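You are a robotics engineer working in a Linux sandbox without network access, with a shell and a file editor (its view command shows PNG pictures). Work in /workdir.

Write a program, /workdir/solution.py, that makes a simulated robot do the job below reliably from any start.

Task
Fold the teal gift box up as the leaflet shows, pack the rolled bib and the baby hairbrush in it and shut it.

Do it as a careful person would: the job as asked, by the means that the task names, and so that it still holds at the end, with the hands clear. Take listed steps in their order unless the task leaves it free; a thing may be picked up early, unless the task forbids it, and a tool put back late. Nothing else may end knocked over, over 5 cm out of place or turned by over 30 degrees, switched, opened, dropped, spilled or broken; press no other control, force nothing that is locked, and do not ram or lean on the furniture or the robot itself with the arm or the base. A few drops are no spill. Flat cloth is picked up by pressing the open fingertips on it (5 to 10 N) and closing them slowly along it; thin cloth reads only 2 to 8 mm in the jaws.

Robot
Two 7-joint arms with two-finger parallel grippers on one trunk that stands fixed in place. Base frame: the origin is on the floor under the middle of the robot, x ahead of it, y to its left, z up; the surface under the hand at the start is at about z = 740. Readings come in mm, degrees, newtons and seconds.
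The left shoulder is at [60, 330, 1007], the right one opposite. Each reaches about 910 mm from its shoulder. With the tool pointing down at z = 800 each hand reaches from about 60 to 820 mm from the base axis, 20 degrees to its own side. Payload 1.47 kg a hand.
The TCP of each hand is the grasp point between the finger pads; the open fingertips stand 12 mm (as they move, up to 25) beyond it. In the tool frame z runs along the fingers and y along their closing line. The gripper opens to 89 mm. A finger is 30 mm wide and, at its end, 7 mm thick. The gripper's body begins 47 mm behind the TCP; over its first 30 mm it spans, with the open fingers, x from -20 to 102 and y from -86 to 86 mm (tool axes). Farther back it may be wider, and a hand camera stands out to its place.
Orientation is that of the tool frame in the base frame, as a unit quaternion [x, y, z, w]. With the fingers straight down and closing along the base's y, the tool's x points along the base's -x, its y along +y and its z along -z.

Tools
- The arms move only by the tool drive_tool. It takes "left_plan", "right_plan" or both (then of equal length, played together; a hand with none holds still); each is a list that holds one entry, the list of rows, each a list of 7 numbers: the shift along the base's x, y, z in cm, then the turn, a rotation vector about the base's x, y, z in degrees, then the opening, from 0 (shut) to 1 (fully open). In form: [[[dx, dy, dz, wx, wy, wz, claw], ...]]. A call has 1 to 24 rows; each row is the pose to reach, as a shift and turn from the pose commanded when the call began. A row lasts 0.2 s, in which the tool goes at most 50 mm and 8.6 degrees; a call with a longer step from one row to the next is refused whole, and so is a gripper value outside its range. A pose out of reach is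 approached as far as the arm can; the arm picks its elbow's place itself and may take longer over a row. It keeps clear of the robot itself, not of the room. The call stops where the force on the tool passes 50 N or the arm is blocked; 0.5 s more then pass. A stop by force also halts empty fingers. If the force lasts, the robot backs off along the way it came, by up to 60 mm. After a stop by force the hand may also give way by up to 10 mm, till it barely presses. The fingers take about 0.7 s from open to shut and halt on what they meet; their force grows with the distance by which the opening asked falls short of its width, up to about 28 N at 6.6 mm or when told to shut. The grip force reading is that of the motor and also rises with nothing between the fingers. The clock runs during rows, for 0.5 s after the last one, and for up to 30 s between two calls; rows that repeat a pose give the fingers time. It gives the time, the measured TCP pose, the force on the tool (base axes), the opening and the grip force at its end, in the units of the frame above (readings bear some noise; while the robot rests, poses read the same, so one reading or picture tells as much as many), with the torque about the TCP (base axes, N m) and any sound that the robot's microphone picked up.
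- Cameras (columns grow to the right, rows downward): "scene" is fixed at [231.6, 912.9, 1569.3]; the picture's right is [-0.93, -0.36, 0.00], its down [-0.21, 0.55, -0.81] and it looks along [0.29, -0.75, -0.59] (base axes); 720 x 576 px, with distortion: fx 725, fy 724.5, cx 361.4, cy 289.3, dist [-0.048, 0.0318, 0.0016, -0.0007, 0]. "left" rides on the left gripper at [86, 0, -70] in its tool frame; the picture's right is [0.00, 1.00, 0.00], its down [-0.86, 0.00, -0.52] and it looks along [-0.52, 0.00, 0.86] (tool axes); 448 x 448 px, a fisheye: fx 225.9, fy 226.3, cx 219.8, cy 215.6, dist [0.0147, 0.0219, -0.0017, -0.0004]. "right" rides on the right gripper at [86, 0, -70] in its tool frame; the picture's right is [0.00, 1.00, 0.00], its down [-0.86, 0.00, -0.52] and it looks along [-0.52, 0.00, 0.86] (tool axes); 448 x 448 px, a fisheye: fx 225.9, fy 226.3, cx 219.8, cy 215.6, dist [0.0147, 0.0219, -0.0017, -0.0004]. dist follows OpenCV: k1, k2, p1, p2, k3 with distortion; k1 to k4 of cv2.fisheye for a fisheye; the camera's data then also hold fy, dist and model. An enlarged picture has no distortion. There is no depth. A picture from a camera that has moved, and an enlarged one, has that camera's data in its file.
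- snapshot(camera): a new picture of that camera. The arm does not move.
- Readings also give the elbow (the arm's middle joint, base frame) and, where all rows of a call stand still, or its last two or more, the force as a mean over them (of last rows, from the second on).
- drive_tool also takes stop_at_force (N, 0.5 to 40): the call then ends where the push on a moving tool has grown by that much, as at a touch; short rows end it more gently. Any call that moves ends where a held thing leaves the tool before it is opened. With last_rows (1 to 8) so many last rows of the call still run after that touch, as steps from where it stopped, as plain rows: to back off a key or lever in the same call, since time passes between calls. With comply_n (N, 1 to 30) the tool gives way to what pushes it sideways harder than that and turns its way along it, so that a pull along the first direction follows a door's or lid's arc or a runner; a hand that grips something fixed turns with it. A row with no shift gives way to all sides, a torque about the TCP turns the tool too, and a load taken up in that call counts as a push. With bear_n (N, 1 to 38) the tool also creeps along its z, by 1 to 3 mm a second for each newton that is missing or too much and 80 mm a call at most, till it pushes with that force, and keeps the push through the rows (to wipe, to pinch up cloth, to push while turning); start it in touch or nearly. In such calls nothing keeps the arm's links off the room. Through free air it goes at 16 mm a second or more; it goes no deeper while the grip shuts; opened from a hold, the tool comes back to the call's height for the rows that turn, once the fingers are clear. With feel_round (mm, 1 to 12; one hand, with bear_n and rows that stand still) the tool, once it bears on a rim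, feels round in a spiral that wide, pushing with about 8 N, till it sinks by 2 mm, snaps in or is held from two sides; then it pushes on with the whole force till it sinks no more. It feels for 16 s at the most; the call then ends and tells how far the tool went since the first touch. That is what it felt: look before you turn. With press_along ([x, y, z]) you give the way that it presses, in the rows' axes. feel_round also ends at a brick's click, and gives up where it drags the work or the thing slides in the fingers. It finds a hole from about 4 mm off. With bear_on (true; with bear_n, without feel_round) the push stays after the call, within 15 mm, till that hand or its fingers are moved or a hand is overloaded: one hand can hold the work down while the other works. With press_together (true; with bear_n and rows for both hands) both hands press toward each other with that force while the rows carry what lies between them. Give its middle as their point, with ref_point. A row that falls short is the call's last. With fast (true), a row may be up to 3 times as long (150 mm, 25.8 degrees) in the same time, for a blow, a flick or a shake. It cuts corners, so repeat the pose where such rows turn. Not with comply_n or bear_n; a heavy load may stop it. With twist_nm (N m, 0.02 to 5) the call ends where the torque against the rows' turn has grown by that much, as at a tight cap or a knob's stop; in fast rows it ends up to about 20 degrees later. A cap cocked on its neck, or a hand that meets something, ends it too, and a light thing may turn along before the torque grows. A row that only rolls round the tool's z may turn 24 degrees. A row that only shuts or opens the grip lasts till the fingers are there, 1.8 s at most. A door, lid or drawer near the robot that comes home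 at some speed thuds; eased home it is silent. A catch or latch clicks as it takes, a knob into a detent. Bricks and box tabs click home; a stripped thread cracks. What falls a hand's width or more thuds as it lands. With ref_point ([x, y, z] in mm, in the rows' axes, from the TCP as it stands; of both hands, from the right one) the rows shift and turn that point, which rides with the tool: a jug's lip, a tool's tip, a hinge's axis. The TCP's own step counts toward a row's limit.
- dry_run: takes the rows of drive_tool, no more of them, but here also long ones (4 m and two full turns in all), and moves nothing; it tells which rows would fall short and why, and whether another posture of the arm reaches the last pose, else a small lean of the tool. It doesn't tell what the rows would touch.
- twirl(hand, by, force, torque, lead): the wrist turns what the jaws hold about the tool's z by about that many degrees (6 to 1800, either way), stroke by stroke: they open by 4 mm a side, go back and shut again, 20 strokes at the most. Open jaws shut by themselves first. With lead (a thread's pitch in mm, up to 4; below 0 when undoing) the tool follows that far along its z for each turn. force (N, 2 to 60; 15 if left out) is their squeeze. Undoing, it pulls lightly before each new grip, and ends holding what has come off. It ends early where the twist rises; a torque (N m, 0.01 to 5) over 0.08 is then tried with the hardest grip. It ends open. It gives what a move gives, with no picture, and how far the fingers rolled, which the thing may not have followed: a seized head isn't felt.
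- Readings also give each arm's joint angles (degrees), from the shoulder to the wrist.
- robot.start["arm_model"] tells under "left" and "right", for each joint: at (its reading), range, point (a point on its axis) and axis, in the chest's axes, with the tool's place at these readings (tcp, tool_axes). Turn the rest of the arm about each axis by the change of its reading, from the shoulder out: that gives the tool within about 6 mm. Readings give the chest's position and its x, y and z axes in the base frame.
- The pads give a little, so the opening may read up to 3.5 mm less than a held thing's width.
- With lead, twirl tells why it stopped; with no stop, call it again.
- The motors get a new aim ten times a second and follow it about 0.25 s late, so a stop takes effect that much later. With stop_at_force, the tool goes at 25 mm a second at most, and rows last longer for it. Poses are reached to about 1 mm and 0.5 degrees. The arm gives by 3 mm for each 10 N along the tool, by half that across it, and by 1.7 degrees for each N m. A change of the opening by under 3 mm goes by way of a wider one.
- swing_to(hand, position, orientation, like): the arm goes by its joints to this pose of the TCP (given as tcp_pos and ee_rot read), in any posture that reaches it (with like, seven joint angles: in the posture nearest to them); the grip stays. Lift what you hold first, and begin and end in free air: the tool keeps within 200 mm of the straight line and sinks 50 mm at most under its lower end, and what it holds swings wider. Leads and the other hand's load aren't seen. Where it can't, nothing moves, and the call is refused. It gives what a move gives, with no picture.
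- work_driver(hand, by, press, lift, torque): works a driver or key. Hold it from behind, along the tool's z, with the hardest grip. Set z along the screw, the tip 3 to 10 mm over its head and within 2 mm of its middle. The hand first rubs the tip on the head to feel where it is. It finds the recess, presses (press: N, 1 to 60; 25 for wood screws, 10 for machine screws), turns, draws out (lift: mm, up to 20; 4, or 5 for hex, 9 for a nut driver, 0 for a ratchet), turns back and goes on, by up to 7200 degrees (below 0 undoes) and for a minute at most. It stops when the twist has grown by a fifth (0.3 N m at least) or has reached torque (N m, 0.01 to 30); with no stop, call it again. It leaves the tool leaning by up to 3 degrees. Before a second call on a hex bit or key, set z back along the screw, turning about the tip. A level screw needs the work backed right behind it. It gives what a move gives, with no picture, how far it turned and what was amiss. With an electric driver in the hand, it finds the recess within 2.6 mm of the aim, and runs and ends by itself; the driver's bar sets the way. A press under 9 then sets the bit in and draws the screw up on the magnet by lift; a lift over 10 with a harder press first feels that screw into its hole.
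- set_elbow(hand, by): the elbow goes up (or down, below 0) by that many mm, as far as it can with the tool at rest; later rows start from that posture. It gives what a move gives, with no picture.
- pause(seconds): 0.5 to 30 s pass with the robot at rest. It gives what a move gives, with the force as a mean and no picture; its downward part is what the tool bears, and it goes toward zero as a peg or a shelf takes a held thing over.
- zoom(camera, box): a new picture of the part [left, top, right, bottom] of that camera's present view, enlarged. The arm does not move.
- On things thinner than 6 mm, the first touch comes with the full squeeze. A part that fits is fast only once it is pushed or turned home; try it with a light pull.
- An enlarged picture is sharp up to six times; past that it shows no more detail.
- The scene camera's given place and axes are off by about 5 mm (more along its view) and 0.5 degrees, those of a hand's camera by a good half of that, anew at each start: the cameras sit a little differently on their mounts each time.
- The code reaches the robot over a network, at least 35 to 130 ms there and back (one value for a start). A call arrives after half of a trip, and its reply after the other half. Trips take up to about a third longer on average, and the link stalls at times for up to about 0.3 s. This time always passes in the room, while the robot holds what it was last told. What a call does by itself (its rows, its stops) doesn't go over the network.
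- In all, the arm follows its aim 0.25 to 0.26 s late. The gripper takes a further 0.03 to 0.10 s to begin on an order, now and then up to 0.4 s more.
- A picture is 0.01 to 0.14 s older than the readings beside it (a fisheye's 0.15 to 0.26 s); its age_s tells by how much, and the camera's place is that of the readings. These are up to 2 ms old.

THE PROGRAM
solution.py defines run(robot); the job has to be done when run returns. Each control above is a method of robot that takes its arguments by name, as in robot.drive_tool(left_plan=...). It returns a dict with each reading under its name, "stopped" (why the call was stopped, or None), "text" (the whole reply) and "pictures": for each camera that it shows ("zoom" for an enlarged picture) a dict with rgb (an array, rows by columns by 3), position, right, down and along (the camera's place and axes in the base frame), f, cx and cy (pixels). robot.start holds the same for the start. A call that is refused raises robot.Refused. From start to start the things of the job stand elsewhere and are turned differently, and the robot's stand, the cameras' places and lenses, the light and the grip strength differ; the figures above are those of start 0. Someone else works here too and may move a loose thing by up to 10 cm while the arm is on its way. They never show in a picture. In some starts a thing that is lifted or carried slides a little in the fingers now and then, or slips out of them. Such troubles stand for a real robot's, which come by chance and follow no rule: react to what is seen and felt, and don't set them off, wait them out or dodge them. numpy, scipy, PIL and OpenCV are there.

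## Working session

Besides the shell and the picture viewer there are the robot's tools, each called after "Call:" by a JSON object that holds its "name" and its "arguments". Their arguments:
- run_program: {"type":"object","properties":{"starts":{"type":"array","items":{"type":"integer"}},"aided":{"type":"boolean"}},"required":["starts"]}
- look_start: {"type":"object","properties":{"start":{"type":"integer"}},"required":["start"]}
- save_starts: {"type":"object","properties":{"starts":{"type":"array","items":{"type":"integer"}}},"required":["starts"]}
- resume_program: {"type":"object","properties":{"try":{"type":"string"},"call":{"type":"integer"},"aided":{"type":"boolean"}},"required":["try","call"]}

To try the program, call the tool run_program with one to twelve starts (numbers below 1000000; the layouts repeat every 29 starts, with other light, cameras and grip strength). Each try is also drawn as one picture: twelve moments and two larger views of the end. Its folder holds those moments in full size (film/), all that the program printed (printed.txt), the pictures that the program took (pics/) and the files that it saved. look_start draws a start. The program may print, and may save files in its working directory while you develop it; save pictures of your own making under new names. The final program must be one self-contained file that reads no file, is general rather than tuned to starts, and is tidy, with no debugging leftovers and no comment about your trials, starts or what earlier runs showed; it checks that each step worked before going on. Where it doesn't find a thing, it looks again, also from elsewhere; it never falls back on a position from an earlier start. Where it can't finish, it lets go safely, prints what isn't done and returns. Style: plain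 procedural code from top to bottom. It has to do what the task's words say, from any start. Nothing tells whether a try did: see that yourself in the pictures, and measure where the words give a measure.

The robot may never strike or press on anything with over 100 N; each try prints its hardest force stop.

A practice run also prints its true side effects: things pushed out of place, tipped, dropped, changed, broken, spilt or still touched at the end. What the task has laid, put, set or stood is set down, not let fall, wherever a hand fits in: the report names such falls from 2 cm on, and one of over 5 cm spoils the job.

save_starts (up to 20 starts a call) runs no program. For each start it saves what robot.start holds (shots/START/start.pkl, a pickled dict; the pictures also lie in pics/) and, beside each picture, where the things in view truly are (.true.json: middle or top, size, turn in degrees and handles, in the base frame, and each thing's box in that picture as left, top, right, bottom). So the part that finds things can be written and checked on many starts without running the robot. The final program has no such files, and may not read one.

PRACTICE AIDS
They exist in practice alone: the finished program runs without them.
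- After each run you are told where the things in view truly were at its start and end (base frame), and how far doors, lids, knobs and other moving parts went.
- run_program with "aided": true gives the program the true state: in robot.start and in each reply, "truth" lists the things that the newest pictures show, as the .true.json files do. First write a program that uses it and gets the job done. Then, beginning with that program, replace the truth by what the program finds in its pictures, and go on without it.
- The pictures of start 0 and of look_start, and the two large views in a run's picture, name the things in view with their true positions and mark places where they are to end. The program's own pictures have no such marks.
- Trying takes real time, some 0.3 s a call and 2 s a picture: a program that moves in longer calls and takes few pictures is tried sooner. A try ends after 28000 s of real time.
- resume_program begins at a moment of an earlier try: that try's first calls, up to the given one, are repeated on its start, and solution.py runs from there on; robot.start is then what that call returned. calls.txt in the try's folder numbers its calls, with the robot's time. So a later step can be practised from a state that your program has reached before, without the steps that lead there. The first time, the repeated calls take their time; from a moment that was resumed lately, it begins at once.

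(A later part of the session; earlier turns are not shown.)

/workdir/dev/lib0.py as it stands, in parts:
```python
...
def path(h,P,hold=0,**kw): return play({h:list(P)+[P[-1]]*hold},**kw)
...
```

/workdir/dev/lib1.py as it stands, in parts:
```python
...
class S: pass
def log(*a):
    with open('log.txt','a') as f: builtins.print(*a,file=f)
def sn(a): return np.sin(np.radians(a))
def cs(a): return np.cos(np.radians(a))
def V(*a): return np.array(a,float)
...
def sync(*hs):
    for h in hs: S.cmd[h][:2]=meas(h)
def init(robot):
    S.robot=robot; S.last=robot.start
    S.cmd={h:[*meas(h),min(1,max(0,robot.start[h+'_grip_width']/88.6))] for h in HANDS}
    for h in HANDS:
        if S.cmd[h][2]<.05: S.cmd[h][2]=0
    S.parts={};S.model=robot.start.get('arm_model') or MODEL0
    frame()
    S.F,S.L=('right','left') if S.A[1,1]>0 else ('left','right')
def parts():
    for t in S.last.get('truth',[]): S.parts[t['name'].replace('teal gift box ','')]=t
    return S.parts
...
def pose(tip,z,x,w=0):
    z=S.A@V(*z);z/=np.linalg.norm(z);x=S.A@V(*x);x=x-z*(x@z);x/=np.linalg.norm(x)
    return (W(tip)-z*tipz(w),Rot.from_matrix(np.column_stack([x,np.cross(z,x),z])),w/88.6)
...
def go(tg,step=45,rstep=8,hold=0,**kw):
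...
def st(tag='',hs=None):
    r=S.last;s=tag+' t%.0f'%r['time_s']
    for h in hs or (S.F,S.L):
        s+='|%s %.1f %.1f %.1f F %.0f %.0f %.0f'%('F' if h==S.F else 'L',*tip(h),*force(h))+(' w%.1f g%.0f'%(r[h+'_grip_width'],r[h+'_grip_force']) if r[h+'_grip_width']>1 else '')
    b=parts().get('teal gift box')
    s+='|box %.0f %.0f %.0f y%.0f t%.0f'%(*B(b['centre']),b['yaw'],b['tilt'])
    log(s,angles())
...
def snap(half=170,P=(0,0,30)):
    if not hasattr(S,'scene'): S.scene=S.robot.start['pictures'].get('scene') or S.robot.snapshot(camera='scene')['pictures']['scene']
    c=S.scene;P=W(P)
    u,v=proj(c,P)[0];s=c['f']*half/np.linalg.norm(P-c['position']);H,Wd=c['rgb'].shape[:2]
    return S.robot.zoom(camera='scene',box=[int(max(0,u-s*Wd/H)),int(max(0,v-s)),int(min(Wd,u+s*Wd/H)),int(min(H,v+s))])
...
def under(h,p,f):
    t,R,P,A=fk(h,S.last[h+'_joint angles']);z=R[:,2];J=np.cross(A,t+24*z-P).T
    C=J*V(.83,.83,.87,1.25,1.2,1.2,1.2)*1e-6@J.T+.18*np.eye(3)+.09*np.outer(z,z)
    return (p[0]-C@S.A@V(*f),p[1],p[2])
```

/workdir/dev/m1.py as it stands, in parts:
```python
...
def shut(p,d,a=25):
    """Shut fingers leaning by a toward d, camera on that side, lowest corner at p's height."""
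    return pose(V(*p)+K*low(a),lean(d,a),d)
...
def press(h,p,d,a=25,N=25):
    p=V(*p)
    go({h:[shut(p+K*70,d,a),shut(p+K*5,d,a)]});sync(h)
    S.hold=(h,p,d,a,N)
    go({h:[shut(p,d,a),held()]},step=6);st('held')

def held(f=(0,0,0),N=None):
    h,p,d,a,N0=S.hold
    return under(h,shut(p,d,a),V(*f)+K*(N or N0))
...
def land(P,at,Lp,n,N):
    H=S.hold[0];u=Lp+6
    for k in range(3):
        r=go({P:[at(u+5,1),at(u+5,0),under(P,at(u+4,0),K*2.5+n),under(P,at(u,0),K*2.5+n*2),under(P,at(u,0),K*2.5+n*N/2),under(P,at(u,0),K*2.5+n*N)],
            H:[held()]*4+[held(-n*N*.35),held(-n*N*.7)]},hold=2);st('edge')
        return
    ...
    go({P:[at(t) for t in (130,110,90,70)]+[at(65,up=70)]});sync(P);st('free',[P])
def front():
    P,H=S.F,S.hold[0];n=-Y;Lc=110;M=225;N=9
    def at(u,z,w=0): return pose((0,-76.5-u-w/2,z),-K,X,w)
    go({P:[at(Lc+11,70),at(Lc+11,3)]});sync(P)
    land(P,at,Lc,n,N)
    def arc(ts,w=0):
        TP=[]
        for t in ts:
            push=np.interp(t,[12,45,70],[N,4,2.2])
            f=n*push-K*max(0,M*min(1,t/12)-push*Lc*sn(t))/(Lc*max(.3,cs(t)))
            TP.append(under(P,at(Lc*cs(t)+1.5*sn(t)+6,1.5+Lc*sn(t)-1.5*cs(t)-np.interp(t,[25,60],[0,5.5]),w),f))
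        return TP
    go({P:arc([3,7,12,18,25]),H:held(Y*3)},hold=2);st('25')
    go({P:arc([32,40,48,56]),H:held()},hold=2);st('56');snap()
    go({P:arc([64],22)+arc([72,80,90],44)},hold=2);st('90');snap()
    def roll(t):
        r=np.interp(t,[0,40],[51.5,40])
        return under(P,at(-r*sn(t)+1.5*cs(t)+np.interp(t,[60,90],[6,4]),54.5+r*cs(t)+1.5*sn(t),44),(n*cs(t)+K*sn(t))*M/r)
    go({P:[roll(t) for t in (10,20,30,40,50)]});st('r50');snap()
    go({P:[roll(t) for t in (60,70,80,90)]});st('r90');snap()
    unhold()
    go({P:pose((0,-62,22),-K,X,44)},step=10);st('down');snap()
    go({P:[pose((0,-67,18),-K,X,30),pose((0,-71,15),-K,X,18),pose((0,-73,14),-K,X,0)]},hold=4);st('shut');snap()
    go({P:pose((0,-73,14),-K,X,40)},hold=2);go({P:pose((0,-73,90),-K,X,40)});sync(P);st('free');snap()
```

View /workdir/start0/pics/000_scene.png

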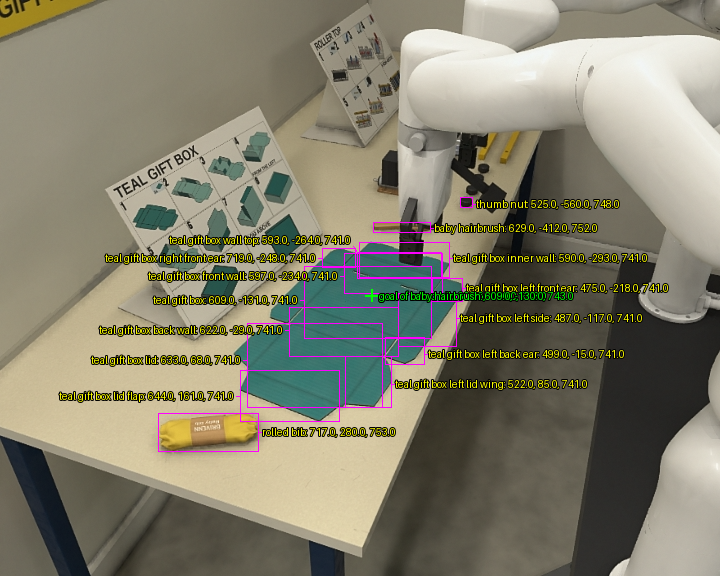

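```bash
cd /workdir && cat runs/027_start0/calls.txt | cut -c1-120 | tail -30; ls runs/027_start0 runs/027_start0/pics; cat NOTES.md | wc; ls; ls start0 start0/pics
```

```text
66 139.2 s drive_tool
67 140.5 s drive_tool
68 141.9 s drive_tool
69 144.4 s pause
70 146.3 s drive_tool
71 147.3 s drive_tool
72 148.8 s drive_tool
73 150.2 s drive_tool
74 150.2 s zoom
75 152.3 s drive_tool
76 153.9 s drive_tool
77 157.4 s drive_tool
78 159.5 s drive_tool
79 161.5 s drive_tool
80 164.0 s drive_tool
81 164.0 s zoom
82 165.8 s drive_tool
83 165.9 s zoom
84 167.4 s drive_tool
85 167.5 s zoom
86 168.8 s drive_tool
87 168.9 s zoom
88 170.7 s drive_tool
89 172.0 s drive_tool
90 172.0 s zoom
91 174.0 s drive_tool
92 174.1 s zoom
93 175.6 s drive_tool
94 176.7 s drive_tool
95 176.8 s zoom
runs/027_start0:
calls.txt
film
film.png
log.txt
pics
printed.txt
rec.txt
solution.py

runs/027_start0/pics:
000_left.json
000_left.png
000_right.json
000_right.png
000_scene.json
000_scene.png
071_zoom.json
071_zoom.png
096_zoom.json
096_zoom.png
105_zoom.json
105_zoom.png
107_zoom.json
107_zoom.png
109_zoom.json
109_zoom.png
111_zoom.json
111_zoom.png
115_zoom.json
115_zoom.png
117_zoom.json
117_zoom.png
120_zoom.json
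120_zoom.png
     22     615    3807
NOTES.md
dev
pics
runs
shots
solution.py
start0
tmp
start0:
pics

start0/pics:
000_left.json
000_left.png
000_right.json
000_right.png
000_scene.json
000_scene.png
```

```bash
cd /workdir && ls pics tmp | head -60; ls runs; python3 - <<'E'
import json
d=json.load(open('shots/0/pics/000_scene.true.json')) if __import__('os').path.exists('shots/0/pics/000_scene.true.json') else None
print(d and d['things'][0:3])
E
ls shots/0 shots/0/pics
```

```text
pics:

tmp:
a.png
a.py
m0.png
m12.png
m24.png
003_start5
004_start8
005_start0
006_start0
007_start0
008_start0
009_start0
010_start0
011_start0
012_start0
013_start0
014_start0
015_start0
016_start0
017_start0
018_start0
019_start0
020_start0
021_start0
022_start0
023_start0
024_start0
025_start0
026_start0
027_start0
[{'name': 'teal gift box', 'centre': [609.0, -131.0, 741.0], 'size': [193.0, 153.0, 3.0], 'yaw': -7.0, 'tilt': 0, 'foot_top_z': [740.0, 743.0], 'box': [304, 266, 431, 338]}, {'name': 'rolled bib', 'centre': [717.0, 280.0, 753.0], 'size': [131.0, 47.0, 25.0], 'yaw': 29.0, 'tilt': 0, 'foot_top_z': [740.0, 765.0], 'box': [158, 413, 258, 451]}, {'name': 'teal gift box inside', 'top': [609.0, -130.0, 743.0], 'size': [166.0, 116.0], 'yaw': -7.0}]
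shots/0:
pics
start.pkl

shots/0/pics:
000_left.json
000_left.png
000_left.true.json
000_right.json
000_right.png
000_right.true.json
000_scene.json
000_scene.png
000_scene.true.json
```

View /workdir/runs/027_start0/pics/096_zoom.png

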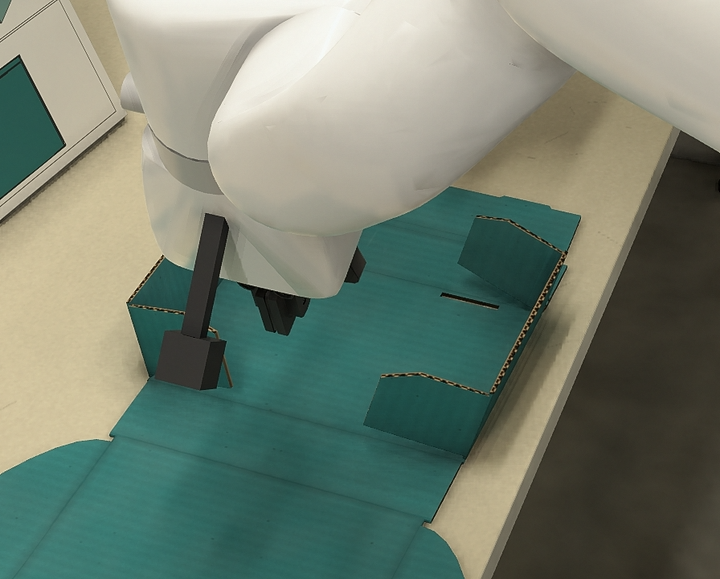

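```bash
cd /workdir && cat > dev/e.py <<'E'
def run(robot):
    init(robot);F,L=S.F,S.L
    press(L,(0,15,3),Y)
    P,H=F,L;n=-Y;Lc=110;M=225
    for N,a in ((9,0),(14,0),(14,15)):
        log('try',N,a)
        at=lambda u,z: shut((0,-76.5-u,z),X,a)
        go({P:[at(Lc+11,40),at(Lc+11,3)]});sync(P)
        land(P,at,Lc,n,N)
        for t in (1,2,4,7,11):
            go({P:under(P,at(Lc*cs(t)+1.5*sn(t)+6,1.5+Lc*sn(t)-1.5*cs(t)),n*N-K*1.5),H:held(-n*N*.7)},hold=1);st('t%d'%t)
        log({k:t['now'] for k,t in parts().items() if 'now' in t})
        go({P:[at(Lc+14,20),at(Lc+14,40)],H:held()});sync(P);st('rest')
E
cat dev/lib1.py dev/m1.py dev/e.py > solution.py
cat > dev/b.sh <<'E'
#!/bin/bash
cd /workdir; cat dev/lib1.py dev/m1.py dev/e.py > solution.py; python3 -m py_compile solution.py
E
cat > dev/l.sh <<'E'
#!/bin/bash
cd /workdir; d=$(ls -d runs/* | tail -1); echo $d; cat $d/log.txt | sed -E 's/ (lbe|lfe|rbe|rfe|ls|rs)=[0-9]+//g' | cut -c1-200 | tail -${1:-70}
E
chmod +x dev/*.sh
```

```text
(no output)
```

Call:
{"name": "resume_program", "arguments": {"try": "027_start0", "call": 73, "aided": true}}

```text
start 0: the program ran to its end; ended at 183 s after 26 calls; force stops 1, the hardest at 50 N; side effects: gift box is still touched; picture: runs/028_start0/film.png
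truly, at the start (base frame, mm): teal gift box middle [609.0, -131.0, 741.0], turned -7.0 degrees; rolled bib middle [717.0, 280.0, 753.0], turned 29.0 degrees; teal gift box inside top [609.0, -130.0, 743.0], turned -7.0 degrees; baby hairbrush middle [629.0, -412.0, 752.0], turned 24.0 degrees; teal gift box left front ear middle [475.0, -218.0, 741.0], turned to -0.0 degrees (shut 90.0, open 0.0); teal gift box inner wall middle [590.0, -293.0, 741.0], turned to -0.0 degrees (shut 90.0, open 0.0); teal gift box wall top middle [593.0, -264.0, 741.0], turned to -0.0 degrees (shut 90.0, open 0.0); teal gift box front wall middle [597.0, -234.0, 741.0], turned to -0.0 degrees (shut 90.0, open 0.0); teal gift box left lid wing middle [522.0, 85.0, 741.0], turned to 0.0 degrees (shut 90.0, open 0.0); teal gift box left back ear middle [499.0, -15.0, 741.0], turned to 0.0 degrees (shut 90.0, open 0.0); teal gift box left side middle [487.0, -117.0, 741.0], turned to 0.0 degrees (shut 90.0, open 0.0); teal gift box lid middle [633.0, 68.0, 741.0], turned to 0.0 degrees (shut 90.0, open 0.0); thumb nut middle [525.0, -560.0, 748.0], turned 90.0 degrees; teal gift box back wall middle [622.0, -29.0, 741.0], turned to -0.0 degrees (shut 90.0, open 0.0); teal gift box right front ear middle [719.0, -248.0, 741.0], turned to -0.0 degrees (shut 90.0, open 0.0); teal gift box lid flap middle [644.0, 161.0, 741.0], turned to 0.0 degrees (shut 90.0, open 0.0)
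truly, at the end (base frame, mm): teal gift box middle [559.0, -130.0, 741.0], turned -2.0 degrees; rolled bib middle [717.0, 280.0, 753.0], turned 29.0 degrees; teal gift box inside top [559.0, -128.0, 743.0], turned -2.0 degrees; baby hairbrush middle [629.0, -412.0, 752.0], turned 24.0 degrees; teal gift box inner wall middle [554.0, -293.0, 742.0], turned to 0.6 degrees (shut 90.0, open 0.0); teal gift box back wall middle [563.0, -27.0, 741.0], turned to 0.1 degrees (shut 90.0, open 0.0); teal gift box left back ear middle [487.0, -49.0, 774.0], turned to 78.4 degrees (shut 90.0, open 0.0); teal gift box right back ear middle [637.0, -54.0, 774.0], turned to 79.2 degrees (shut 90.0, open 0.0); teal gift box wall top middle [555.0, -263.0, 742.0], turned to 0.4 degrees (shut 90.0, open 0.0); teal gift box left side middle [456.0, -127.0, 767.0], turned to 76.0 degrees (shut 90.0, open 0.0); teal gift box right side middle [663.0, -133.0, 767.0], turned to 75.4 degrees (shut 90.0, open 0.0); teal gift box front wall middle [556.0, -233.0, 741.0], turned to -0.0 degrees (shut 90.0, open 0.0); teal gift box left front ear middle [482.0, -206.0, 774.0], turned to 79.0 degrees (shut 90.0, open 0.0); teal gift box right front ear middle [632.0, -210.0, 774.0], turned to 81.0 degrees (shut 90.0, open 0.0); teal gift box lid middle [566.0, 71.0, 742.0], turned to -0.1 degrees (shut 90.0, open 0.0); teal gift box left lid wing middle [454.0, 78.0, 742.0], turned to 0.1 degrees (shut 90.0, open 0.0)
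truly, parts that move: teal gift box left front ear turns from 90 (shut) to 0 (open) degrees: -0 at the start, -0 to 142.8 on the way, 79 at the end; teal gift box inner wall turns from 90 (shut) to 0 (open) degrees: -0 at the start, -0 to 8.4 on the way, 0.6 at the end; teal gift box wall top turns from 90 (shut) to 0 (open) degrees: -0 at the start, -0.1 to 8.8 on the way, 0.4 at the end; teal gift box front wall turns from 90 (shut) to 0 (open) degrees: -0 at the start, -0 to 6.3 on the way, -0 at the end; teal gift box left lid wing turns from 90 (shut) to 0 (open) degrees: 0 at the start, 0 to 0.1 on the way, 0.1 at the end; teal gift box left back ear turns from 90 (shut) to 0 (open) degrees: 0 at the start, 0 to 141.1 on the way, 78.4 at the end; teal gift box left side turns from 90 (shut) to 0 (open) degrees: 0 at the start, 0 to 132.4 on the way, 76 at the end; teal gift box lid turns from 90 (shut) to 0 (open) degrees: 0 at the start, -0.1 to 0 on the way, -0.1 at the end
```

```bash
/workdir/dev/l.sh
```

```text
runs/028_start0
held t153|F 0.2 -169.6 96.2 F -1 -0 0|L -0.1 15.3 8.8 F -0 -1 22|box 0 0 1 y-2 t0
try 9 0
edge t159|F -0.1 -193.4 0.3 F 1 -8 1|L 0.1 15.2 8.7 F -1 5 23|box 0 0 1 y-2 t0
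t1 t160|F -0.1 -193.1 2.4 F -2 -8 0|L 0.1 15.2 8.7 F -0 5 23|box 0 0 1 y-2 t0
t2 t161|F -0.0 -192.9 5.3 F -1 -7 0|L 0.1 15.2 8.7 F 0 5 23|box 0 0 1 y-2 t0
t4 t162|F 0.1 -192.5 9.2 F -0 -8 0|L 0.1 15.2 8.7 F -1 5 23|box 0 0 1 y-2 t0 fw=2 iw=2 wt=2
t7 t162|F -0.2 -192.0 14.5 F 1 -7 1|L 0.1 15.2 8.7 F -1 4 23|box 0 0 1 y-2 t0 fw=4 iw=4 wt=4
t11 t163|F -0.1 -190.0 22.9 F -1 -7 1|L 0.1 15.2 8.7 F -1 5 23|box 0 0 1 y-2 t0 fw=6 iw=6 wt=6
{'right back ear': 79.3, 'back wall': 0.1, 'left back ear': 78.4, 'inner wall': 5.5, 'wall top': 6.0, 'front wall': 6.3, 'lid': -0.1, 'left front ear': 79.0, 'right front ear': 81.0, 'right side': 75.
rest t165|F 1.4 -201.6 40.2 F 1 -1 -0|L -0.0 15.3 8.8 F 0 -2 22|box 0 0 1 y-2 t0
try 14 0
edge t168|F 0.7 -192.8 -0.1 F -2 -13 4|L 0.1 15.2 8.6 F -1 9 23|box 0 0 1 y-2 t0
t1 t169|F 0.8 -192.6 1.8 F -1 -13 0|L 0.1 15.2 8.6 F -1 9 24|box 0 0 1 y-2 t0
t2 t170|F 0.6 -192.3 3.6 F -1 -13 -0|L 0.1 15.2 8.6 F -0 10 23|box 0 0 1 y-2 t0
t4 t171|F 0.6 -192.2 7.7 F -2 -12 0|L 0.1 15.2 8.6 F -2 9 23|box 0 0 1 y-2 t0 fw=2 iw=3 wt=3
t7 t172|F 0.6 -191.1 13.6 F -1 -12 1|L 0.1 15.2 8.6 F -1 9 24|box 0 0 1 y-2 t0 fw=2 iw=6 wt=6
t11 t173|F 0.7 -189.2 22.3 F -2 -11 2|L 0.1 15.2 8.6 F -1 9 24|box 0 0 1 y-2 t0 fw=4 iw=8 wt=9
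{'right back ear': 79.2, 'back wall': 0.1, 'left back ear': 78.4, 'inner wall': 8.4, 'wall top': 8.8, 'front wall': 3.7, 'lid': -0.1, 'left front ear': 79.0, 'right front ear': 81.0, 'right side': 75.
rest t174|F -0.9 -199.7 39.0 F -0 0 0|L 0.1 15.3 8.8 F 0 0 23|box 0 0 1 y-2 t0
try 14 15
edge t177|F 0.3 -192.7 3.6 F -0 -12 6|L 0.1 15.2 8.6 F 0 8 24|box 0 0 1 y-2 t0
t1 t178|F 0.3 -192.2 4.4 F 1 -12 -0|L 0.2 15.2 8.6 F -1 9 24|box 0 0 1 y-2 t0
t2 t179|F 0.4 -192.3 6.0 F -0 -11 -1|L 0.2 15.2 8.6 F 0 8 24|box 0 0 1 y-2 t0
t4 t180|F 0.2 -191.8 10.5 F 1 -11 1|L 0.2 15.2 8.6 F -1 9 24|box 0 0 1 y-2 t0 iw=3 wt=3
t7 t181|F 0.3 -191.0 16.1 F 0 -12 2|L 0.2 15.2 8.6 F -2 10 24|box 0 0 1 y-2 t0 fw=2 iw=5 wt=5
t11 t182|F 0.3 -189.3 24.2 F -0 -11 2|L 0.2 15.2 8.6 F -1 8 24|box 0 0 1 y-2 t0 fw=4 iw=8 wt=8
{'right back ear': 79.2, 'back wall': 0.1, 'left back ear': 78.4, 'inner wall': 7.5, 'wall top': 7.8, 'front wall': 3.6, 'lid': -0.1, 'left front ear': 79.0, 'right front ear': 81.0, 'right side': 75.
rest t183|F -0.7 -201.1 42.4 F -0 -0 1|L 0.1 15.3 8.8 F -1 0 24|box 0 0 1 y-2 t0
```

```bash
cd /workdir && python3 - <<'E'
s=open('dev/m1.py').read()
i=s.index('def front():')
s=s[:i]+'''def front():
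    P,H=S.F,S.hold[0];n=-Y;Lc=110;M=225;N=11
    def at(u,z,w=0): return pose((0,-76.5-u-w/2,z),-K,X,w)
    go({P:[at(Lc+11,70),at(Lc+11,3)]});sync(P)
    land(P,at,Lc,n,N)
    def arc(ts,w=0):
        TP,TH=[],[]
        for t in ts:
            push=np.interp(t,[8,20,45,70],[N,8,4,2.2]);r=Lc-np.interp(t,[0,12],[0,1.5])
            f=n*push-K*max(0,M*min(1,t/12)-push*r*sn(t))/(r*max(.3,cs(t)))
            TP.append(under(P,at(r*cs(t)+1.5*sn(t)+6,r*sn(t)+1.5-1.5*cs(t)-np.interp(t,[25,60],[0,5.5]),w),f));TH.append(held(-n*push*.7))
        return {P:TP,H:TH}
    go(arc([0,.5,1,1.5,2,3,4,5.5,7,9,12,15,18,21,25]),hold=2);st('25')
    go(arc([32,40,48,56]),hold=2);st('56')
    go(arc([64],22));go(arc([72,80,90],44),hold=2);st('90');snap()
    def roll(t):
        r=np.interp(t,[0,40],[51.5,40])
        return under(P,at(-r*sn(t)+1.5*cs(t)+np.interp(t,[60,90],[6,4]),54.5+r*cs(t)+1.5*sn(t),44),(n*cs(t)+K*sn(t))*M/r)
    go({P:[roll(t) for t in (10,20,30,40,50)]});st('r50');snap()
    go({P:[roll(t) for t in (60,70,80,90)]});st('r90');snap()
    go({P:pose((0,-62,40),-K,X,44)},step=5);st('down')
    go({P:pose((0,-62,22),-K,X,44)},step=5);st('down');snap()
    go({P:[pose((0,-67,18),-K,X,30),pose((0,-71,15),-K,X,18),pose((0,-73,14),-K,X,0)]},hold=4);st('shut');snap()
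    go({P:pose((0,-73,14),-K,X,40)},hold=2);go({P:pose((0,-73,90),-K,X,40)});sync(P);st('free');snap()
'''
open('dev/m1.py','w').write(s)
E
cat > dev/e.py <<'E'
def run(robot):
    init(robot);F,L=S.F,S.L
    press(L,(0,35,3),Y)
    front()
E
sed -i "s/ (lbe|lfe|rbe|rfe|ls|rs)=\[0-9\]+/ (\${2:-xx})=[0-9]+/; s/sed -E '\(.*\)' |/sed -E \"\1\" |/" dev/l.sh; cat dev/l.sh; dev/b.sh
```

```text
#!/bin/bash
cd /workdir; d=$(ls -d runs/* | tail -1); echo $d; cat $d/log.txt | sed -E "s/ (${2:-xx})=[0-9]+//g" | cut -c1-200 | tail -${1:-70}
```

Call:
{"name": "resume_program", "arguments": {"try": "027_start0", "call": 73, "aided": true}}

```text
start 0: the program ran to its end; ended at 178 s after 22 calls; force stops 0; side effects: gift box is still touched; picture: runs/029_start0/film.png
truly, at the start (base frame, mm): teal gift box middle [609.0, -131.0, 741.0], turned -7.0 degrees; rolled bib middle [717.0, 280.0, 753.0], turned 29.0 degrees; teal gift box inside top [609.0, -130.0, 743.0], turned -7.0 degrees; baby hairbrush middle [629.0, -412.0, 752.0], turned 24.0 degrees; teal gift box left front ear middle [475.0, -218.0, 741.0], turned to -0.0 degrees (shut 90.0, open 0.0); teal gift box inner wall middle [590.0, -293.0, 741.0], turned to -0.0 degrees (shut 90.0, open 0.0); teal gift box wall top middle [593.0, -264.0, 741.0], turned to -0.0 degrees (shut 90.0, open 0.0); teal gift box front wall middle [597.0, -234.0, 741.0], turned to -0.0 degrees (shut 90.0, open 0.0); teal gift box left lid wing middle [522.0, 85.0, 741.0], turned to 0.0 degrees (shut 90.0, open 0.0); teal gift box left back ear middle [499.0, -15.0, 741.0], turned to 0.0 degrees (shut 90.0, open 0.0); teal gift box left side middle [487.0, -117.0, 741.0], turned to 0.0 degrees (shut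 90.0, open 0.0); teal gift box lid middle [633.0, 68.0, 741.0], turned to 0.0 degrees (shut 90.0, open 0.0); thumb nut middle [525.0, -560.0, 748.0], turned 90.0 degrees; teal gift box back wall middle [622.0, -29.0, 741.0], turned to -0.0 degrees (shut 90.0, open 0.0); teal gift box right front ear middle [719.0, -248.0, 741.0], turned to -0.0 degrees (shut 90.0, open 0.0); teal gift box lid flap middle [644.0, 161.0, 741.0], turned to 0.0 degrees (shut 90.0, open 0.0)
truly, at the end (base frame, mm): teal gift box middle [559.0, -131.0, 741.0], turned -2.0 degrees; rolled bib middle [717.0, 280.0, 753.0], turned 29.0 degrees; teal gift box inside top [560.0, -129.0, 743.0], turned -2.0 degrees; baby hairbrush middle [629.0, -412.0, 752.0], turned 24.0 degrees; teal gift box back wall middle [563.0, -27.0, 741.0], turned to 0.2 degrees (shut 90.0, open 0.0); teal gift box left back ear middle [487.0, -49.0, 774.0], turned to 78.4 degrees (shut 90.0, open 0.0); teal gift box right back ear middle [637.0, -54.0, 774.0], turned to 79.2 degrees (shut 90.0, open 0.0); teal gift box left front ear middle [482.0, -207.0, 774.0], turned to 78.9 degrees (shut 90.0, open 0.0); teal gift box right front ear middle [632.0, -211.0, 774.0], turned to 81.0 degrees (shut 90.0, open 0.0); teal gift box left side middle [457.0, -127.0, 767.0], turned to 76.0 degrees (shut 90.0, open 0.0); teal gift box right side middle [663.0, -134.0, 767.0], turned to 75.4 degrees (shut 90.0, open 0.0); teal gift box front wall middle [556.0, -234.0, 742.0], turned to 0.9 degrees (shut 90.0, open 0.0); teal gift box wall top middle [555.0, -264.0, 742.0], turned to -0.9 degrees (shut 90.0, open 0.0); teal gift box inner wall middle [554.0, -293.0, 742.0], turned to -0.6 degrees (shut 90.0, open 0.0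); teal gift box lid middle [566.0, 71.0, 742.0], turned to -0.2 degrees (shut 90.0, open 0.0); teal gift box left lid wing middle [454.0, 77.0, 742.0], turned to 0.1 degrees (shut 90.0, open 0.0)
truly, parts that move: teal gift box left front ear turns from 90 (shut) to 0 (open) degrees: -0 at the start, -0 to 79 on the way, 78.9 at the end; teal gift box inner wall turns from 90 (shut) to 0 (open) degrees: -0 at the start, -0.6 to 10.7 on the way, -0.6 at the end; teal gift box wall top turns from 90 (shut) to 0 (open) degrees: -0 at the start, -0.9 to 11.7 on the way, -0.9 at the end; teal gift box front wall turns from 90 (shut) to 0 (open) degrees: -0 at the start, -0 to 13.9 on the way, 0.9 at the end; teal gift box left lid wing turns from 90 (shut) to 0 (open) degrees: 0 at the start, 0 to 0.1 on the way, 0.1 at the end; teal gift box left back ear turns from 90 (shut) to 0 (open) degrees: 0 at the start, 0 to 78.4 on the way, 78.4 at the end; teal gift box left side turns from 90 (shut) to 0 (open) degrees: 0 at the start, 0 to 76 on the way, 76 at the end; teal gift box lid turns from 90 (shut) to 0 (open) degrees: 0 at the start, -0.2 to 0 on the way, -0.2 at the end
```

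```bash
/workdir/dev/l.sh
```

```text
runs/029_start0
held t153|F 0.1 -169.6 96.3 F -1 -0 0|L 0.2 34.7 8.7 F -1 1 26|box 0 0 1 y-2 t0 lbe=78 lfe=79 ls=76 rbe=79 rfe=81 rs=75
edge t159|F -1.1 -193.6 0.2 F -1 -8 2|L 0.3 34.7 8.6 F 1 5 24|box 0 0 1 y-2 t0 lbe=78 lfe=79 ls=76 rbe=79 rfe=81 rs=75
25 t163|F -0.6 -181.0 46.6 F -1 -4 1|L 0.3 34.7 8.7 F 2 3 24|box 0 0 1 y-2 t0 fw=14 iw=11 lbe=78 lfe=79 ls=76 rbe=79 rfe=81 rs=75 wt=12
56 t164|F -0.1 -142.7 86.3 F -1 0 0|L 0.3 34.7 8.7 F -0 2 26|box 0 0 1 y-2 t0 lbe=78 lfe=79 ls=76 rbe=79 rfe=81 rs=75
90 t168|F -0.0 -106.0 104.9 F -0 1 0 w43.7 g0|L 0.3 34.7 8.7 F 0 2 26|box 0 0 1 y-2 t0 lbe=78 lfe=79 ls=76 rbe=79 rfe=81 rs=75
r50 t170|F -0.8 -73.5 78.2 F 1 -1 -0 w43.7 g0|L 0.3 34.7 8.7 F 0 2 26|box 0 0 1 y-2 t0 lbe=78 lfe=79 ls=76 rbe=79 rfe=81 rs=75
r90 t171|F -2.3 -63.6 51.7 F -1 0 -0 w43.7 g0|L 0.3 34.6 8.7 F -0 2 26|box 0 0 1 y-2 t0 lbe=78 lfe=79 ls=76 rbe=79 rfe=81 rs=75
down t172|F 0.1 -62.6 40.2 F -0 1 -0 w43.7 g0|L 0.3 34.6 8.7 F -1 2 27|box 0 0 1 y-2 t0 lbe=78 lfe=79 ls=76 rbe=79 rfe=81 rs=75
down t174|F -0.4 -63.4 22.2 F 0 -1 -0 w43.7 g0|L 0.3 34.6 8.7 F 0 3 26|box 0 -1 1 y-2 t0 lbe=78 lfe=79 ls=76 rbe=79 rfe=81 rs=75
shut t176|F 0.1 -74.2 14.4 F 0 0 -0|L 0.3 34.6 8.7 F 0 2 26|box 0 -1 1 y-2 t0 lbe=78 lfe=79 ls=76 rbe=79 rfe=81 rs=75
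free t178|F -0.6 -74.2 90.4 F 0 -0 0 w40.0 g0|L 0.3 34.6 8.7 F -0 1 27|box 0 -1 1 y-2 t0 lbe=78 lfe=79 ls=76 rbe=79 rfe=81 rs=75
```

```bash
cd /workdir && python3 - <<'E'
s=open('dev/m1.py').read()
a=s.index("    P,H=S.F,S.hold[0];n=-Y;Lc=110");b=s.index("    go(arc([32,40,48,56])")
s=s[:a]+'''    P,H=S.F,S.hold[0];n=-Y;Lc=110;M=225;N=16
    def at(u,z,w=0): return pose((0,-76.5-u-w/2,z),-K,X,w)
    go({P:[at(Lc+11,70),at(Lc+11,3)]});sync(P)
    land(P,at,Lc,n,N)
    for ts in ([0,1,2,4,6,9,12,16,20],[25,30,35],[40,45,50]):
        TP,TH=[],[]
        for t in ts:
            g=t-np.degrees(np.arcsin(M*min(1,t/28)/N/53.5));f=N*(n*cs(g)+K*sn(g))
            TP.append(under(P,at(53+7*cs(t/2)+50*cs(t)+6+.5*sn(t),7*sn(t/2)+50*sn(t)+1.5-1.5*cs(t)),f));TH.append(held(-n*(f@n)*.7))
        go({P:TP,H:TH},hold=1);st('first')
    go({P:[at(Lc+12,30),at(Lc+14,3)],H:held()},step=15);sync(P);st('rest')
    N=7
    def arc(ts,w=0):
        TP,TH=[],[]
        for t in ts:
            push=np.interp(t,[8,20,45,70],[N,5,3,2.2]);r=Lc-np.interp(t,[0,12],[2,4])
            f=n*push
            TP.append(under(P,at(r*cs(t)+1.5*sn(t)+6,r*sn(t)+1.5-1.5*cs(t)-np.interp(t,[25,60],[0,5.5]),w),f));TH.append(held(-n*push*.7))
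        return {P:TP,H:TH}
    go(arc([0]),step=4,hold=1);st('edge')
    go(arc([2,5,9,12,15,18,21,25]),hold=2);st('25')
'''+s[b:]
open('dev/m1.py','w').write(s)
E
dev/b.sh
```

```text
(no output)
```

Call:
{"name": "resume_program", "arguments": {"try": "027_start0", "call": 73, "aided": true}}

```text
start 0: the program ran to its end; ended at 186 s after 27 calls; force stops 0; side effects: gift box is still touched; picture: runs/030_start0/film.png
truly, at the start (base frame, mm): teal gift box middle [609.0, -131.0, 741.0], turned -7.0 degrees; rolled bib middle [717.0, 280.0, 753.0], turned 29.0 degrees; teal gift box inside top [609.0, -130.0, 743.0], turned -7.0 degrees; baby hairbrush middle [629.0, -412.0, 752.0], turned 24.0 degrees; teal gift box left front ear middle [475.0, -218.0, 741.0], turned to -0.0 degrees (shut 90.0, open 0.0); teal gift box inner wall middle [590.0, -293.0, 741.0], turned to -0.0 degrees (shut 90.0, open 0.0); teal gift box wall top middle [593.0, -264.0, 741.0], turned to -0.0 degrees (shut 90.0, open 0.0); teal gift box front wall middle [597.0, -234.0, 741.0], turned to -0.0 degrees (shut 90.0, open 0.0); teal gift box left lid wing middle [522.0, 85.0, 741.0], turned to 0.0 degrees (shut 90.0, open 0.0); teal gift box left back ear middle [499.0, -15.0, 741.0], turned to 0.0 degrees (shut 90.0, open 0.0); teal gift box left side middle [487.0, -117.0, 741.0], turned to 0.0 degrees (shut 90.0, open 0.0); teal gift box lid middle [633.0, 68.0, 741.0], turned to 0.0 degrees (shut 90.0, open 0.0); thumb nut middle [525.0, -560.0, 748.0], turned 90.0 degrees; teal gift box back wall middle [622.0, -29.0, 741.0], turned to -0.0 degrees (shut 90.0, open 0.0); teal gift box right front ear middle [719.0, -248.0, 741.0], turned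 to -0.0 degrees (shut 90.0, open 0.0); teal gift box lid flap middle [644.0, 161.0, 741.0], turned to 0.0 degrees (shut 90.0, open 0.0)
truly, at the end (base frame, mm): teal gift box middle [560.0, -130.0, 741.0], turned -2.0 degrees; rolled bib middle [717.0, 280.0, 753.0], turned 29.0 degrees; teal gift box inside top [560.0, -128.0, 743.0], turned -2.0 degrees; baby hairbrush middle [629.0, -412.0, 752.0], turned 24.0 degrees; teal gift box back wall middle [563.0, -27.0, 741.0], turned to 0.2 degrees (shut 90.0, open 0.0); teal gift box left back ear middle [487.0, -48.0, 774.0], turned to 78.4 degrees (shut 90.0, open 0.0); teal gift box right back ear middle [637.0, -53.0, 774.0], turned to 79.2 degrees (shut 90.0, open 0.0); teal gift box left front ear middle [482.0, -206.0, 774.0], turned to 78.9 degrees (shut 90.0, open 0.0); teal gift box right front ear middle [632.0, -210.0, 774.0], turned to 81.0 degrees (shut 90.0, open 0.0); teal gift box left side middle [457.0, -127.0, 767.0], turned to 76.0 degrees (shut 90.0, open 0.0); teal gift box right side middle [663.0, -133.0, 767.0], turned to 75.4 degrees (shut 90.0, open 0.0); teal gift box front wall middle [557.0, -233.0, 744.0], turned to 4.3 degrees (shut 90.0, open 0.0); teal gift box wall top middle [556.0, -263.0, 746.0], turned to 7.6 degrees (shut 90.0, open 0.0); teal gift box inner wall middle [555.0, -291.0, 755.0], turned to 5.7 degrees (shut 90.0, open 0.0); teal gift box lid middle [566.0, 71.0, 742.0], turned to -0.2 degrees (shut 90.0, open 0.0); teal gift box left lid wing middle [454.0, 78.0, 742.0], turned to 0.1 degrees (shut 90.0, open 0.0)
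truly, parts that move: teal gift box left front ear turns from 90 (shut) to 0 (open) degrees: -0 at the start, -0 to 79 on the way, 78.9 at the end; teal gift box inner wall turns from 90 (shut) to 0 (open) degrees: -0 at the start, -0 to 22.7 on the way, 5.7 at the end; teal gift box wall top turns from 90 (shut) to 0 (open) degrees: -0 at the start, -0 to 27 on the way, 7.6 at the end; teal gift box front wall turns from 90 (shut) to 0 (open) degrees: -0 at the start, -0.1 to 12.2 on the way, 4.3 at the end; teal gift box left lid wing turns from 90 (shut) to 0 (open) degrees: 0 at the start, 0 to 0.1 on the way, 0.1 at the end; teal gift box left back ear turns from 90 (shut) to 0 (open) degrees: 0 at the start, 0 to 78.4 on the way, 78.4 at the end; teal gift box left side turns from 90 (shut) to 0 (open) degrees: 0 at the start, 0 to 76 on the way, 76 at the end; teal gift box lid turns from 90 (shut) to 0 (open) degrees: 0 at the start, -0.2 to 0 on the way, -0.2 at the end
```

```bash
/workdir/dev/l.sh
```

```text
runs/030_start0
held t153|F 0.1 -169.6 96.3 F -1 -0 0|L 0.2 34.7 8.7 F -1 1 26|box 0 0 1 y-2 t0 lbe=78 lfe=79 ls=76 rbe=79 rfe=81 rs=75
edge t159|F -0.6 -193.2 0.2 F -0 -12 2|L 0.3 34.6 8.6 F 1 8 25|box 0 0 1 y-2 t0 lbe=78 lfe=79 ls=76 rbe=79 rfe=81 rs=75
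first t161|F -0.5 -189.8 17.8 F -1 -13 2|L 0.4 34.6 8.6 F 1 9 24|box 0 0 1 y-2 t0 iw=9 lbe=78 lfe=79 ls=76 rbe=79 rfe=81 rs=75 wt=9
first t163|F -0.5 -183.8 29.9 F -1 -12 4|L 0.4 34.6 8.6 F 2 9 25|box 0 0 1 y-2 t0 iw=15 lbe=78 lfe=79 ls=76 rbe=79 rfe=81 rs=75 wt=18
first t164|F -0.5 -174.4 41.5 F 1 -10 6|L 0.3 34.6 8.6 F 1 8 24|box 0 0 1 y-2 t0 iw=23 lbe=78 lfe=79 ls=76 rbe=79 rfe=81 rs=75 wt=27
rest t166|F -0.3 -201.1 3.9 F 0 -0 -0|L 0.2 34.7 8.7 F -1 2 27|box 0 0 1 y-2 t0 iw=7 lbe=78 lfe=79 ls=76 rbe=79 rfe=81 rs=75 wt=9
edge t167|F 0.1 -199.1 1.4 F -2 -17 5|L 0.3 35.4 8.6 F -0 7 26|box 1 0 1 y-2 t0 iw=6 lbe=78 lfe=79 ls=76 rbe=79 rfe=81 rs=75 wt=7
25 t170|F 0.3 -178.5 44.7 F 0 -1 -1|L 0.2 35.6 8.7 F 1 4 25|box 1 0 1 y-2 t0 fw=12 iw=18 lbe=78 lfe=79 ls=76 rbe=79 rfe=81 rs=75 wt=23
56 t172|F -0.8 -141.6 84.1 F 0 0 -1|L 0.2 35.6 8.7 F 1 2 26|box 1 0 1 y-2 t0 fw=4 iw=6 lbe=78 lfe=79 ls=76 rbe=79 rfe=81 rs=75 wt=8
90 t175|F 0.1 -105.0 100.6 F -1 1 0 w43.9 g0|L 0.2 35.6 8.7 F 0 1 26|box 1 0 1 y-2 t0 fw=4 iw=6 lbe=78 lfe=79 ls=76 rbe=79 rfe=81 rs=75 wt=8
r50 t177|F -0.7 -73.6 77.8 F 1 -0 0 w43.9 g0|L 0.1 35.5 8.7 F 1 2 26|box 1 0 1 y-2 t0 fw=4 iw=6 lbe=78 lfe=79 ls=76 rbe=79 rfe=81 rs=75 wt=8
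r90 t178|F -1.6 -63.2 51.5 F 0 -0 -1 w43.9 g0|L 0.1 35.5 8.7 F 0 2 26|box 1 0 1 y-2 t0 fw=4 iw=6 lbe=78 lfe=79 ls=76 rbe=79 rfe=81 rs=75 wt=8
down t180|F 0.1 -62.3 39.4 F -1 -1 0 w43.9 g0|L 0.1 35.5 8.7 F 1 2 26|box 1 0 1 y-2 t0 fw=4 iw=6 lbe=78 lfe=79 ls=76 rbe=79 rfe=81 rs=75 wt=8
down t181|F -0.4 -62.9 20.4 F 1 0 -0 w43.9 g0|L 0.1 35.5 8.7 F 0 3 27|box 1 0 1 y-2 t0 fw=4 iw=6 lbe=78 lfe=79 ls=76 rbe=79 rfe=81 rs=75 wt=8
shut t183|F 0.3 -73.6 13.2 F -1 0 -1|L 0.1 35.5 8.7 F 1 2 26|box 1 0 1 y-2 t0 fw=4 iw=6 lbe=78 lfe=79 ls=76 rbe=79 rfe=81 rs=75 wt=8
free t186|F -0.9 -73.2 89.5 F -0 0 0 w40.1 g0|L 0.1 35.5 8.7 F 1 3 26|box 1 0 1 y-2 t0 fw=4 iw=6 lbe=78 lfe=79 ls=76 rbe=79 rfe=81 rs=75 wt=8
```

```bash
cd /workdir && python3 - <<'E'
s=open('dev/m1.py').read()
a=s.index("    go({P:[at(Lc+12,30),at(Lc+14,3)]")
s=s[:a]+'''    go({P:[at(Lc+12,30),at(Lc+18,5)],H:held()},step=15);sync(P);st('rest')
    def chain(a,b,r=50): return V(53*cs(a)+7*cs(a+b/2)+r*cs(a+b)+1.5*sn(a+b),1.5+53*sn(a)+7*sn(a+b/2)+r*sn(a+b)-1.5*cs(a+b))
    def edge(a,b):
        u,z=chain(a,b);return under(P,at(u+13,z-14),n*M/z*min(1,b/30))
    go({P:[edge(0,20),edge(3,30),edge(10,40)],H:held(-n*4)},step=5,hold=1);st('10')
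    go({P:[edge(a,40) for a in (18,25,32,40,50)],H:held()},step=10,hold=1);st('50')
    def face(a,b,r,w):
        u,z=chain(a,b,r);return under(P,at(u+6,z,w),(n*sn(a+b)-K*cs(a+b))*M/(r+max(0,55*cs(b))))
    go({P:[face(60,40,33,10),face(70,40,32,20),face(80,40,30,30),face(90,40,30,40)]},hold=1);st('90');snap()
    go({P:[face(90,b,28,50) for b in (50,60,70,80,90)]},hold=1);st('r90');snap()
    grip=lambda y0,y1,z: pose((0,(y0+y1)/2,z),-K,X,y1-y0)
    go({P:grip(-96,-46,42)},step=5);st('down')
    go({P:grip(-80,-44,38)},hold=2);st('in')
    go({P:grip(-79,-45,20)},step=5);st('down');snap()
    go({P:[grip(-78,-55,18),grip(-78,-64,15),grip(-73,-73,14)]},hold=4);st('shut');snap()
    go({P:pose((0,-73,14),-K,X,40)},hold=2);go({P:pose((0,-73,90),-K,X,40)});sync(P);st('free');snap()
'''
open('dev/m1.py','w').write(s)
E
dev/b.sh
```

```text
(no output)
```

Call:
{"name": "resume_program", "arguments": {"try": "027_start0", "call": 73, "aided": true}}

```text
start 0: the program ran to its end; ended at 186 s after 24 calls; force stops 0; side effects: gift box is still touched; gift box inner is still touched; picture: runs/031_start0/film.png
truly, at the start (base frame, mm): teal gift box middle [609.0, -131.0, 741.0], turned -7.0 degrees; rolled bib middle [717.0, 280.0, 753.0], turned 29.0 degrees; teal gift box inside top [609.0, -130.0, 743.0], turned -7.0 degrees; baby hairbrush middle [629.0, -412.0, 752.0], turned 24.0 degrees; teal gift box left front ear middle [475.0, -218.0, 741.0], turned to -0.0 degrees (shut 90.0, open 0.0); teal gift box inner wall middle [590.0, -293.0, 741.0], turned to -0.0 degrees (shut 90.0, open 0.0); teal gift box wall top middle [593.0, -264.0, 741.0], turned to -0.0 degrees (shut 90.0, open 0.0); teal gift box front wall middle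 [597.0, -234.0, 741.0], turned to -0.0 degrees (shut 90.0, open 0.0); teal gift box left lid wing middle [522.0, 85.0, 741.0], turned to 0.0 degrees (shut 90.0, open 0.0); teal gift box left back ear middle [499.0, -15.0, 741.0], turned to 0.0 degrees (shut 90.0, open 0.0); teal gift box left side middle [487.0, -117.0, 741.0], turned to 0.0 degrees (shut 90.0, open 0.0); teal gift box lid middle [633.0, 68.0, 741.0], turned to 0.0 degrees (shut 90.0, open 0.0); thumb nut middle [525.0, -560.0, 748.0], turned 90.0 degrees; teal gift box back wall middle [622.0, -29.0, 741.0], turned to -0.0 degrees (shut 90.0, open 0.0); teal gift box right front ear middle [719.0, -248.0, 741.0], turned to -0.0 degrees (shut 90.0, open 0.0); teal gift box lid flap middle [644.0, 161.0, 741.0], turned to 0.0 degrees (shut 90.0, open 0.0)
truly, at the end (base frame, mm): teal gift box middle [559.0, -130.0, 741.0], turned -2.0 degrees; rolled bib middle [717.0, 280.0, 753.0], turned 29.0 degrees; teal gift box inside top [560.0, -129.0, 743.0], turned -2.0 degrees; baby hairbrush middle [629.0, -412.0, 752.0], turned 24.0 degrees; teal gift box inner wall middle [556.0, -227.0, 816.0], turned to 37.4 degrees (shut 90.0, open 0.0); teal gift box back wall middle [563.0, -27.0, 742.0], turned to 0.2 degrees (shut 90.0, open 0.0); teal gift box wall top middle [556.0, -237.0, 789.0], turned to 20.6 degrees (shut 90.0, open 0.0); teal gift box left back ear middle [488.0, -49.0, 774.0], turned to 78.4 degrees (shut 90.0, open 0.0); teal gift box right back ear middle [635.0, -54.0, 773.0], turned to 79.2 degrees (shut 90.0, open 0.0); teal gift box front wall middle [557.0, -222.0, 764.0], turned to 56.5 degrees (shut 90.0, open 0.0); teal gift box left front ear middle [483.0, -206.0, 774.0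], turned to 79.4 degrees (shut 90.0, open 0.0); teal gift box right front ear middle [630.0, -210.0, 773.0], turned to 81.1 degrees (shut 90.0, open 0.0); teal gift box left side middle [457.0, -127.0, 767.0], turned to 77.2 degrees (shut 90.0, open 0.0); teal gift box right side middle [661.0, -134.0, 768.0], turned to 79.1 degrees (shut 90.0, open 0.0); teal gift box lid middle [566.0, 71.0, 742.0], turned to -0.2 degrees (shut 90.0, open 0.0); teal gift box left lid wing middle [454.0, 78.0, 742.0], turned to 0.1 degrees (shut 90.0, open 0.0)
truly, parts that move: teal gift box left front ear turns from 90 (shut) to 0 (open) degrees: -0 at the start, -0 to 107.8 on the way, 79.4 at the end; teal gift box inner wall turns from 90 (shut) to 0 (open) degrees: -0 at the start, -0 to 67.5 on the way, 37.4 at the end; teal gift box wall top turns from 90 (shut) to 0 (open) degrees: -0 at the start, -0 to 39.2 on the way, 20.6 at the end; teal gift box front wall turns from 90 (shut) to 0 (open) degrees: -0 at the start, -0.1 to 94.2 on the way, 56.5 at the end; teal gift box left lid wing turns from 90 (shut) to 0 (open) degrees: 0 at the start, 0 to 0.1 on the way, 0.1 at the end; teal gift box left back ear turns from 90 (shut) to 0 (open) degrees: 0 at the start, 0 to 78.4 on the way, 78.4 at the end; teal gift box left side turns from 90 (shut) to 0 (open) degrees: 0 at the start, 0 to 79.1 on the way, 77.2 at the end; teal gift box lid turns from 90 (shut) to 0 (open) degrees: 0 at the start, -0.2 to 0 on the way, -0.2 at the end
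```

```bash
/workdir/dev/l.sh 14 'lbe|rbe'
```

```text
runs/031_start0
edge t159|F -0.6 -193.2 0.2 F -0 -12 2|L 0.3 34.6 8.6 F 1 8 25|box 0 0 1 y-2 t0 lfe=79 ls=76 rfe=81 rs=75
first t161|F -0.5 -189.8 17.8 F -1 -13 2|L 0.4 34.6 8.6 F 1 9 24|box 0 0 1 y-2 t0 iw=9 lfe=79 ls=76 rfe=81 rs=75 wt=9
first t163|F -0.5 -183.8 29.9 F -1 -12 4|L 0.4 34.6 8.6 F 2 9 25|box 0 0 1 y-2 t0 iw=15 lfe=79 ls=76 rfe=81 rs=75 wt=18
first t164|F -0.5 -174.4 41.5 F 1 -10 6|L 0.3 34.6 8.6 F 1 8 24|box 0 0 1 y-2 t0 iw=23 lfe=79 ls=76 rfe=81 rs=75 wt=27
rest t166|F 0.4 -205.6 6.2 F 1 -0 -1|L 0.2 34.7 8.7 F -0 2 26|box 0 0 1 y-2 t0 iw=7 lfe=79 ls=76 rfe=81 rs=75 wt=9
10 t169|F -0.5 -182.0 38.1 F -1 -6 4|L 0.2 34.7 8.6 F -1 5 27|box 0 0 1 y-2 t0 fw=5 iw=20 lfe=79 ls=76 rfe=81 rs=75 wt=26
50 t171|F -0.6 -127.0 84.1 F 0 -3 1|L 0.2 34.8 8.7 F 0 1 26|box 0 0 1 y-2 t0 fw=44 iw=21 lfe=79 ls=76 rfe=81 rs=75 wt=30
90 t173|F -1.2 -79.8 83.9 F 1 -1 2 w40.2 g0|L 0.2 34.8 8.7 F -0 1 27|box 0 0 1 y-2 t0 fw=92 iw=16 lfe=98 ls=74 rfe=98 rs=75 wt=24
r90 t175|F -1.5 -73.1 60.3 F 1 1 6 w52.4 g1|L 0.2 34.8 8.7 F -0 1 26|box 0 0 1 y-2 t0 fw=94 iw=22 lfe=108 ls=76 rfe=108 rs=76 wt=38
down t176|F -0.4 -69.9 45.2 F 0 -0 5 w54.0 g2|L 0.2 34.8 8.7 F -0 0 26|box 0 0 1 y-2 t0 fw=93 iw=19 lfe=104 ls=76 rfe=104 rs=76 wt=36
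in t178|F -0.5 -61.5 41.5 F -2 -2 8 w40.3 g8|L 0.2 34.8 8.7 F -1 2 26|box 0 0 1 y-2 t0 fw=94 iw=22 lfe=106 ls=76 rfe=106 rs=77 wt=39
down t179|F 1.4 -62.8 33.1 F -8 -4 23 w40.3 g13|L 0.2 34.8 8.7 F 1 0 25|box 0 0 1 y-2 t0 fw=94 iw=38 lfe=108 ls=78 rfe=108 rs=77 wt=36
shut t181|F 1.9 -67.6 25.0 F -4 2 17 w39.7 g11|L 0.2 34.8 8.7 F 1 1 26|box 1 0 1 y-2 t0 fw=88 iw=67 lfe=98 ls=78 rfe=99 rs=78 wt=23
free t186|F 0.2 -72.2 88.9 F 0 -0 0 w40.0 g1|L 0.2 34.8 8.7 F 0 1 26|box 0 0 1 y-2 t0 fw=56 iw=37 lfe=79 ls=77 rfe=81 rs=79 wt=21
```

```bash
cd /workdir && cat > dev/mont.py <<'E'
import sys,glob,cv2,numpy as np
d=sorted(glob.glob('/workdir/runs/*'))[-1] if len(sys.argv)<4 else glob.glob('/workdir/runs/%s*'%sys.argv[3])[0]
pat=sys.argv[1];sel=eval('np.s_['+sys.argv[2]+']') if len(sys.argv)>2 else np.s_[:]
fs=sorted(glob.glob(d+'/pics/*'+pat+'.png'))[sel];print([f.split('/')[-1] for f in fs])
ims=[cv2.imread(f) for f in fs];n=len(ims);c=min(n,2 if n<=4 else 3);w=1200//c if n>1 else 720;h=int(w*ims[0].shape[0]/ims[0].shape[1])
ims=[cv2.resize(i,(w,h),interpolation=cv2.INTER_AREA) for i in ims]+[np.zeros((h,w,3),np.uint8)]*(-n%c)
cv2.imwrite('/workdir/tmp/a.png',np.vstack([np.hstack(ims[i:i+c]) for i in range(0,len(ims),c)]))
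E
python3 dev/mont.py zoom -5:-1
```

```text
['112_zoom.png', '114_zoom.png', '118_zoom.png', '120_zoom.png']
```

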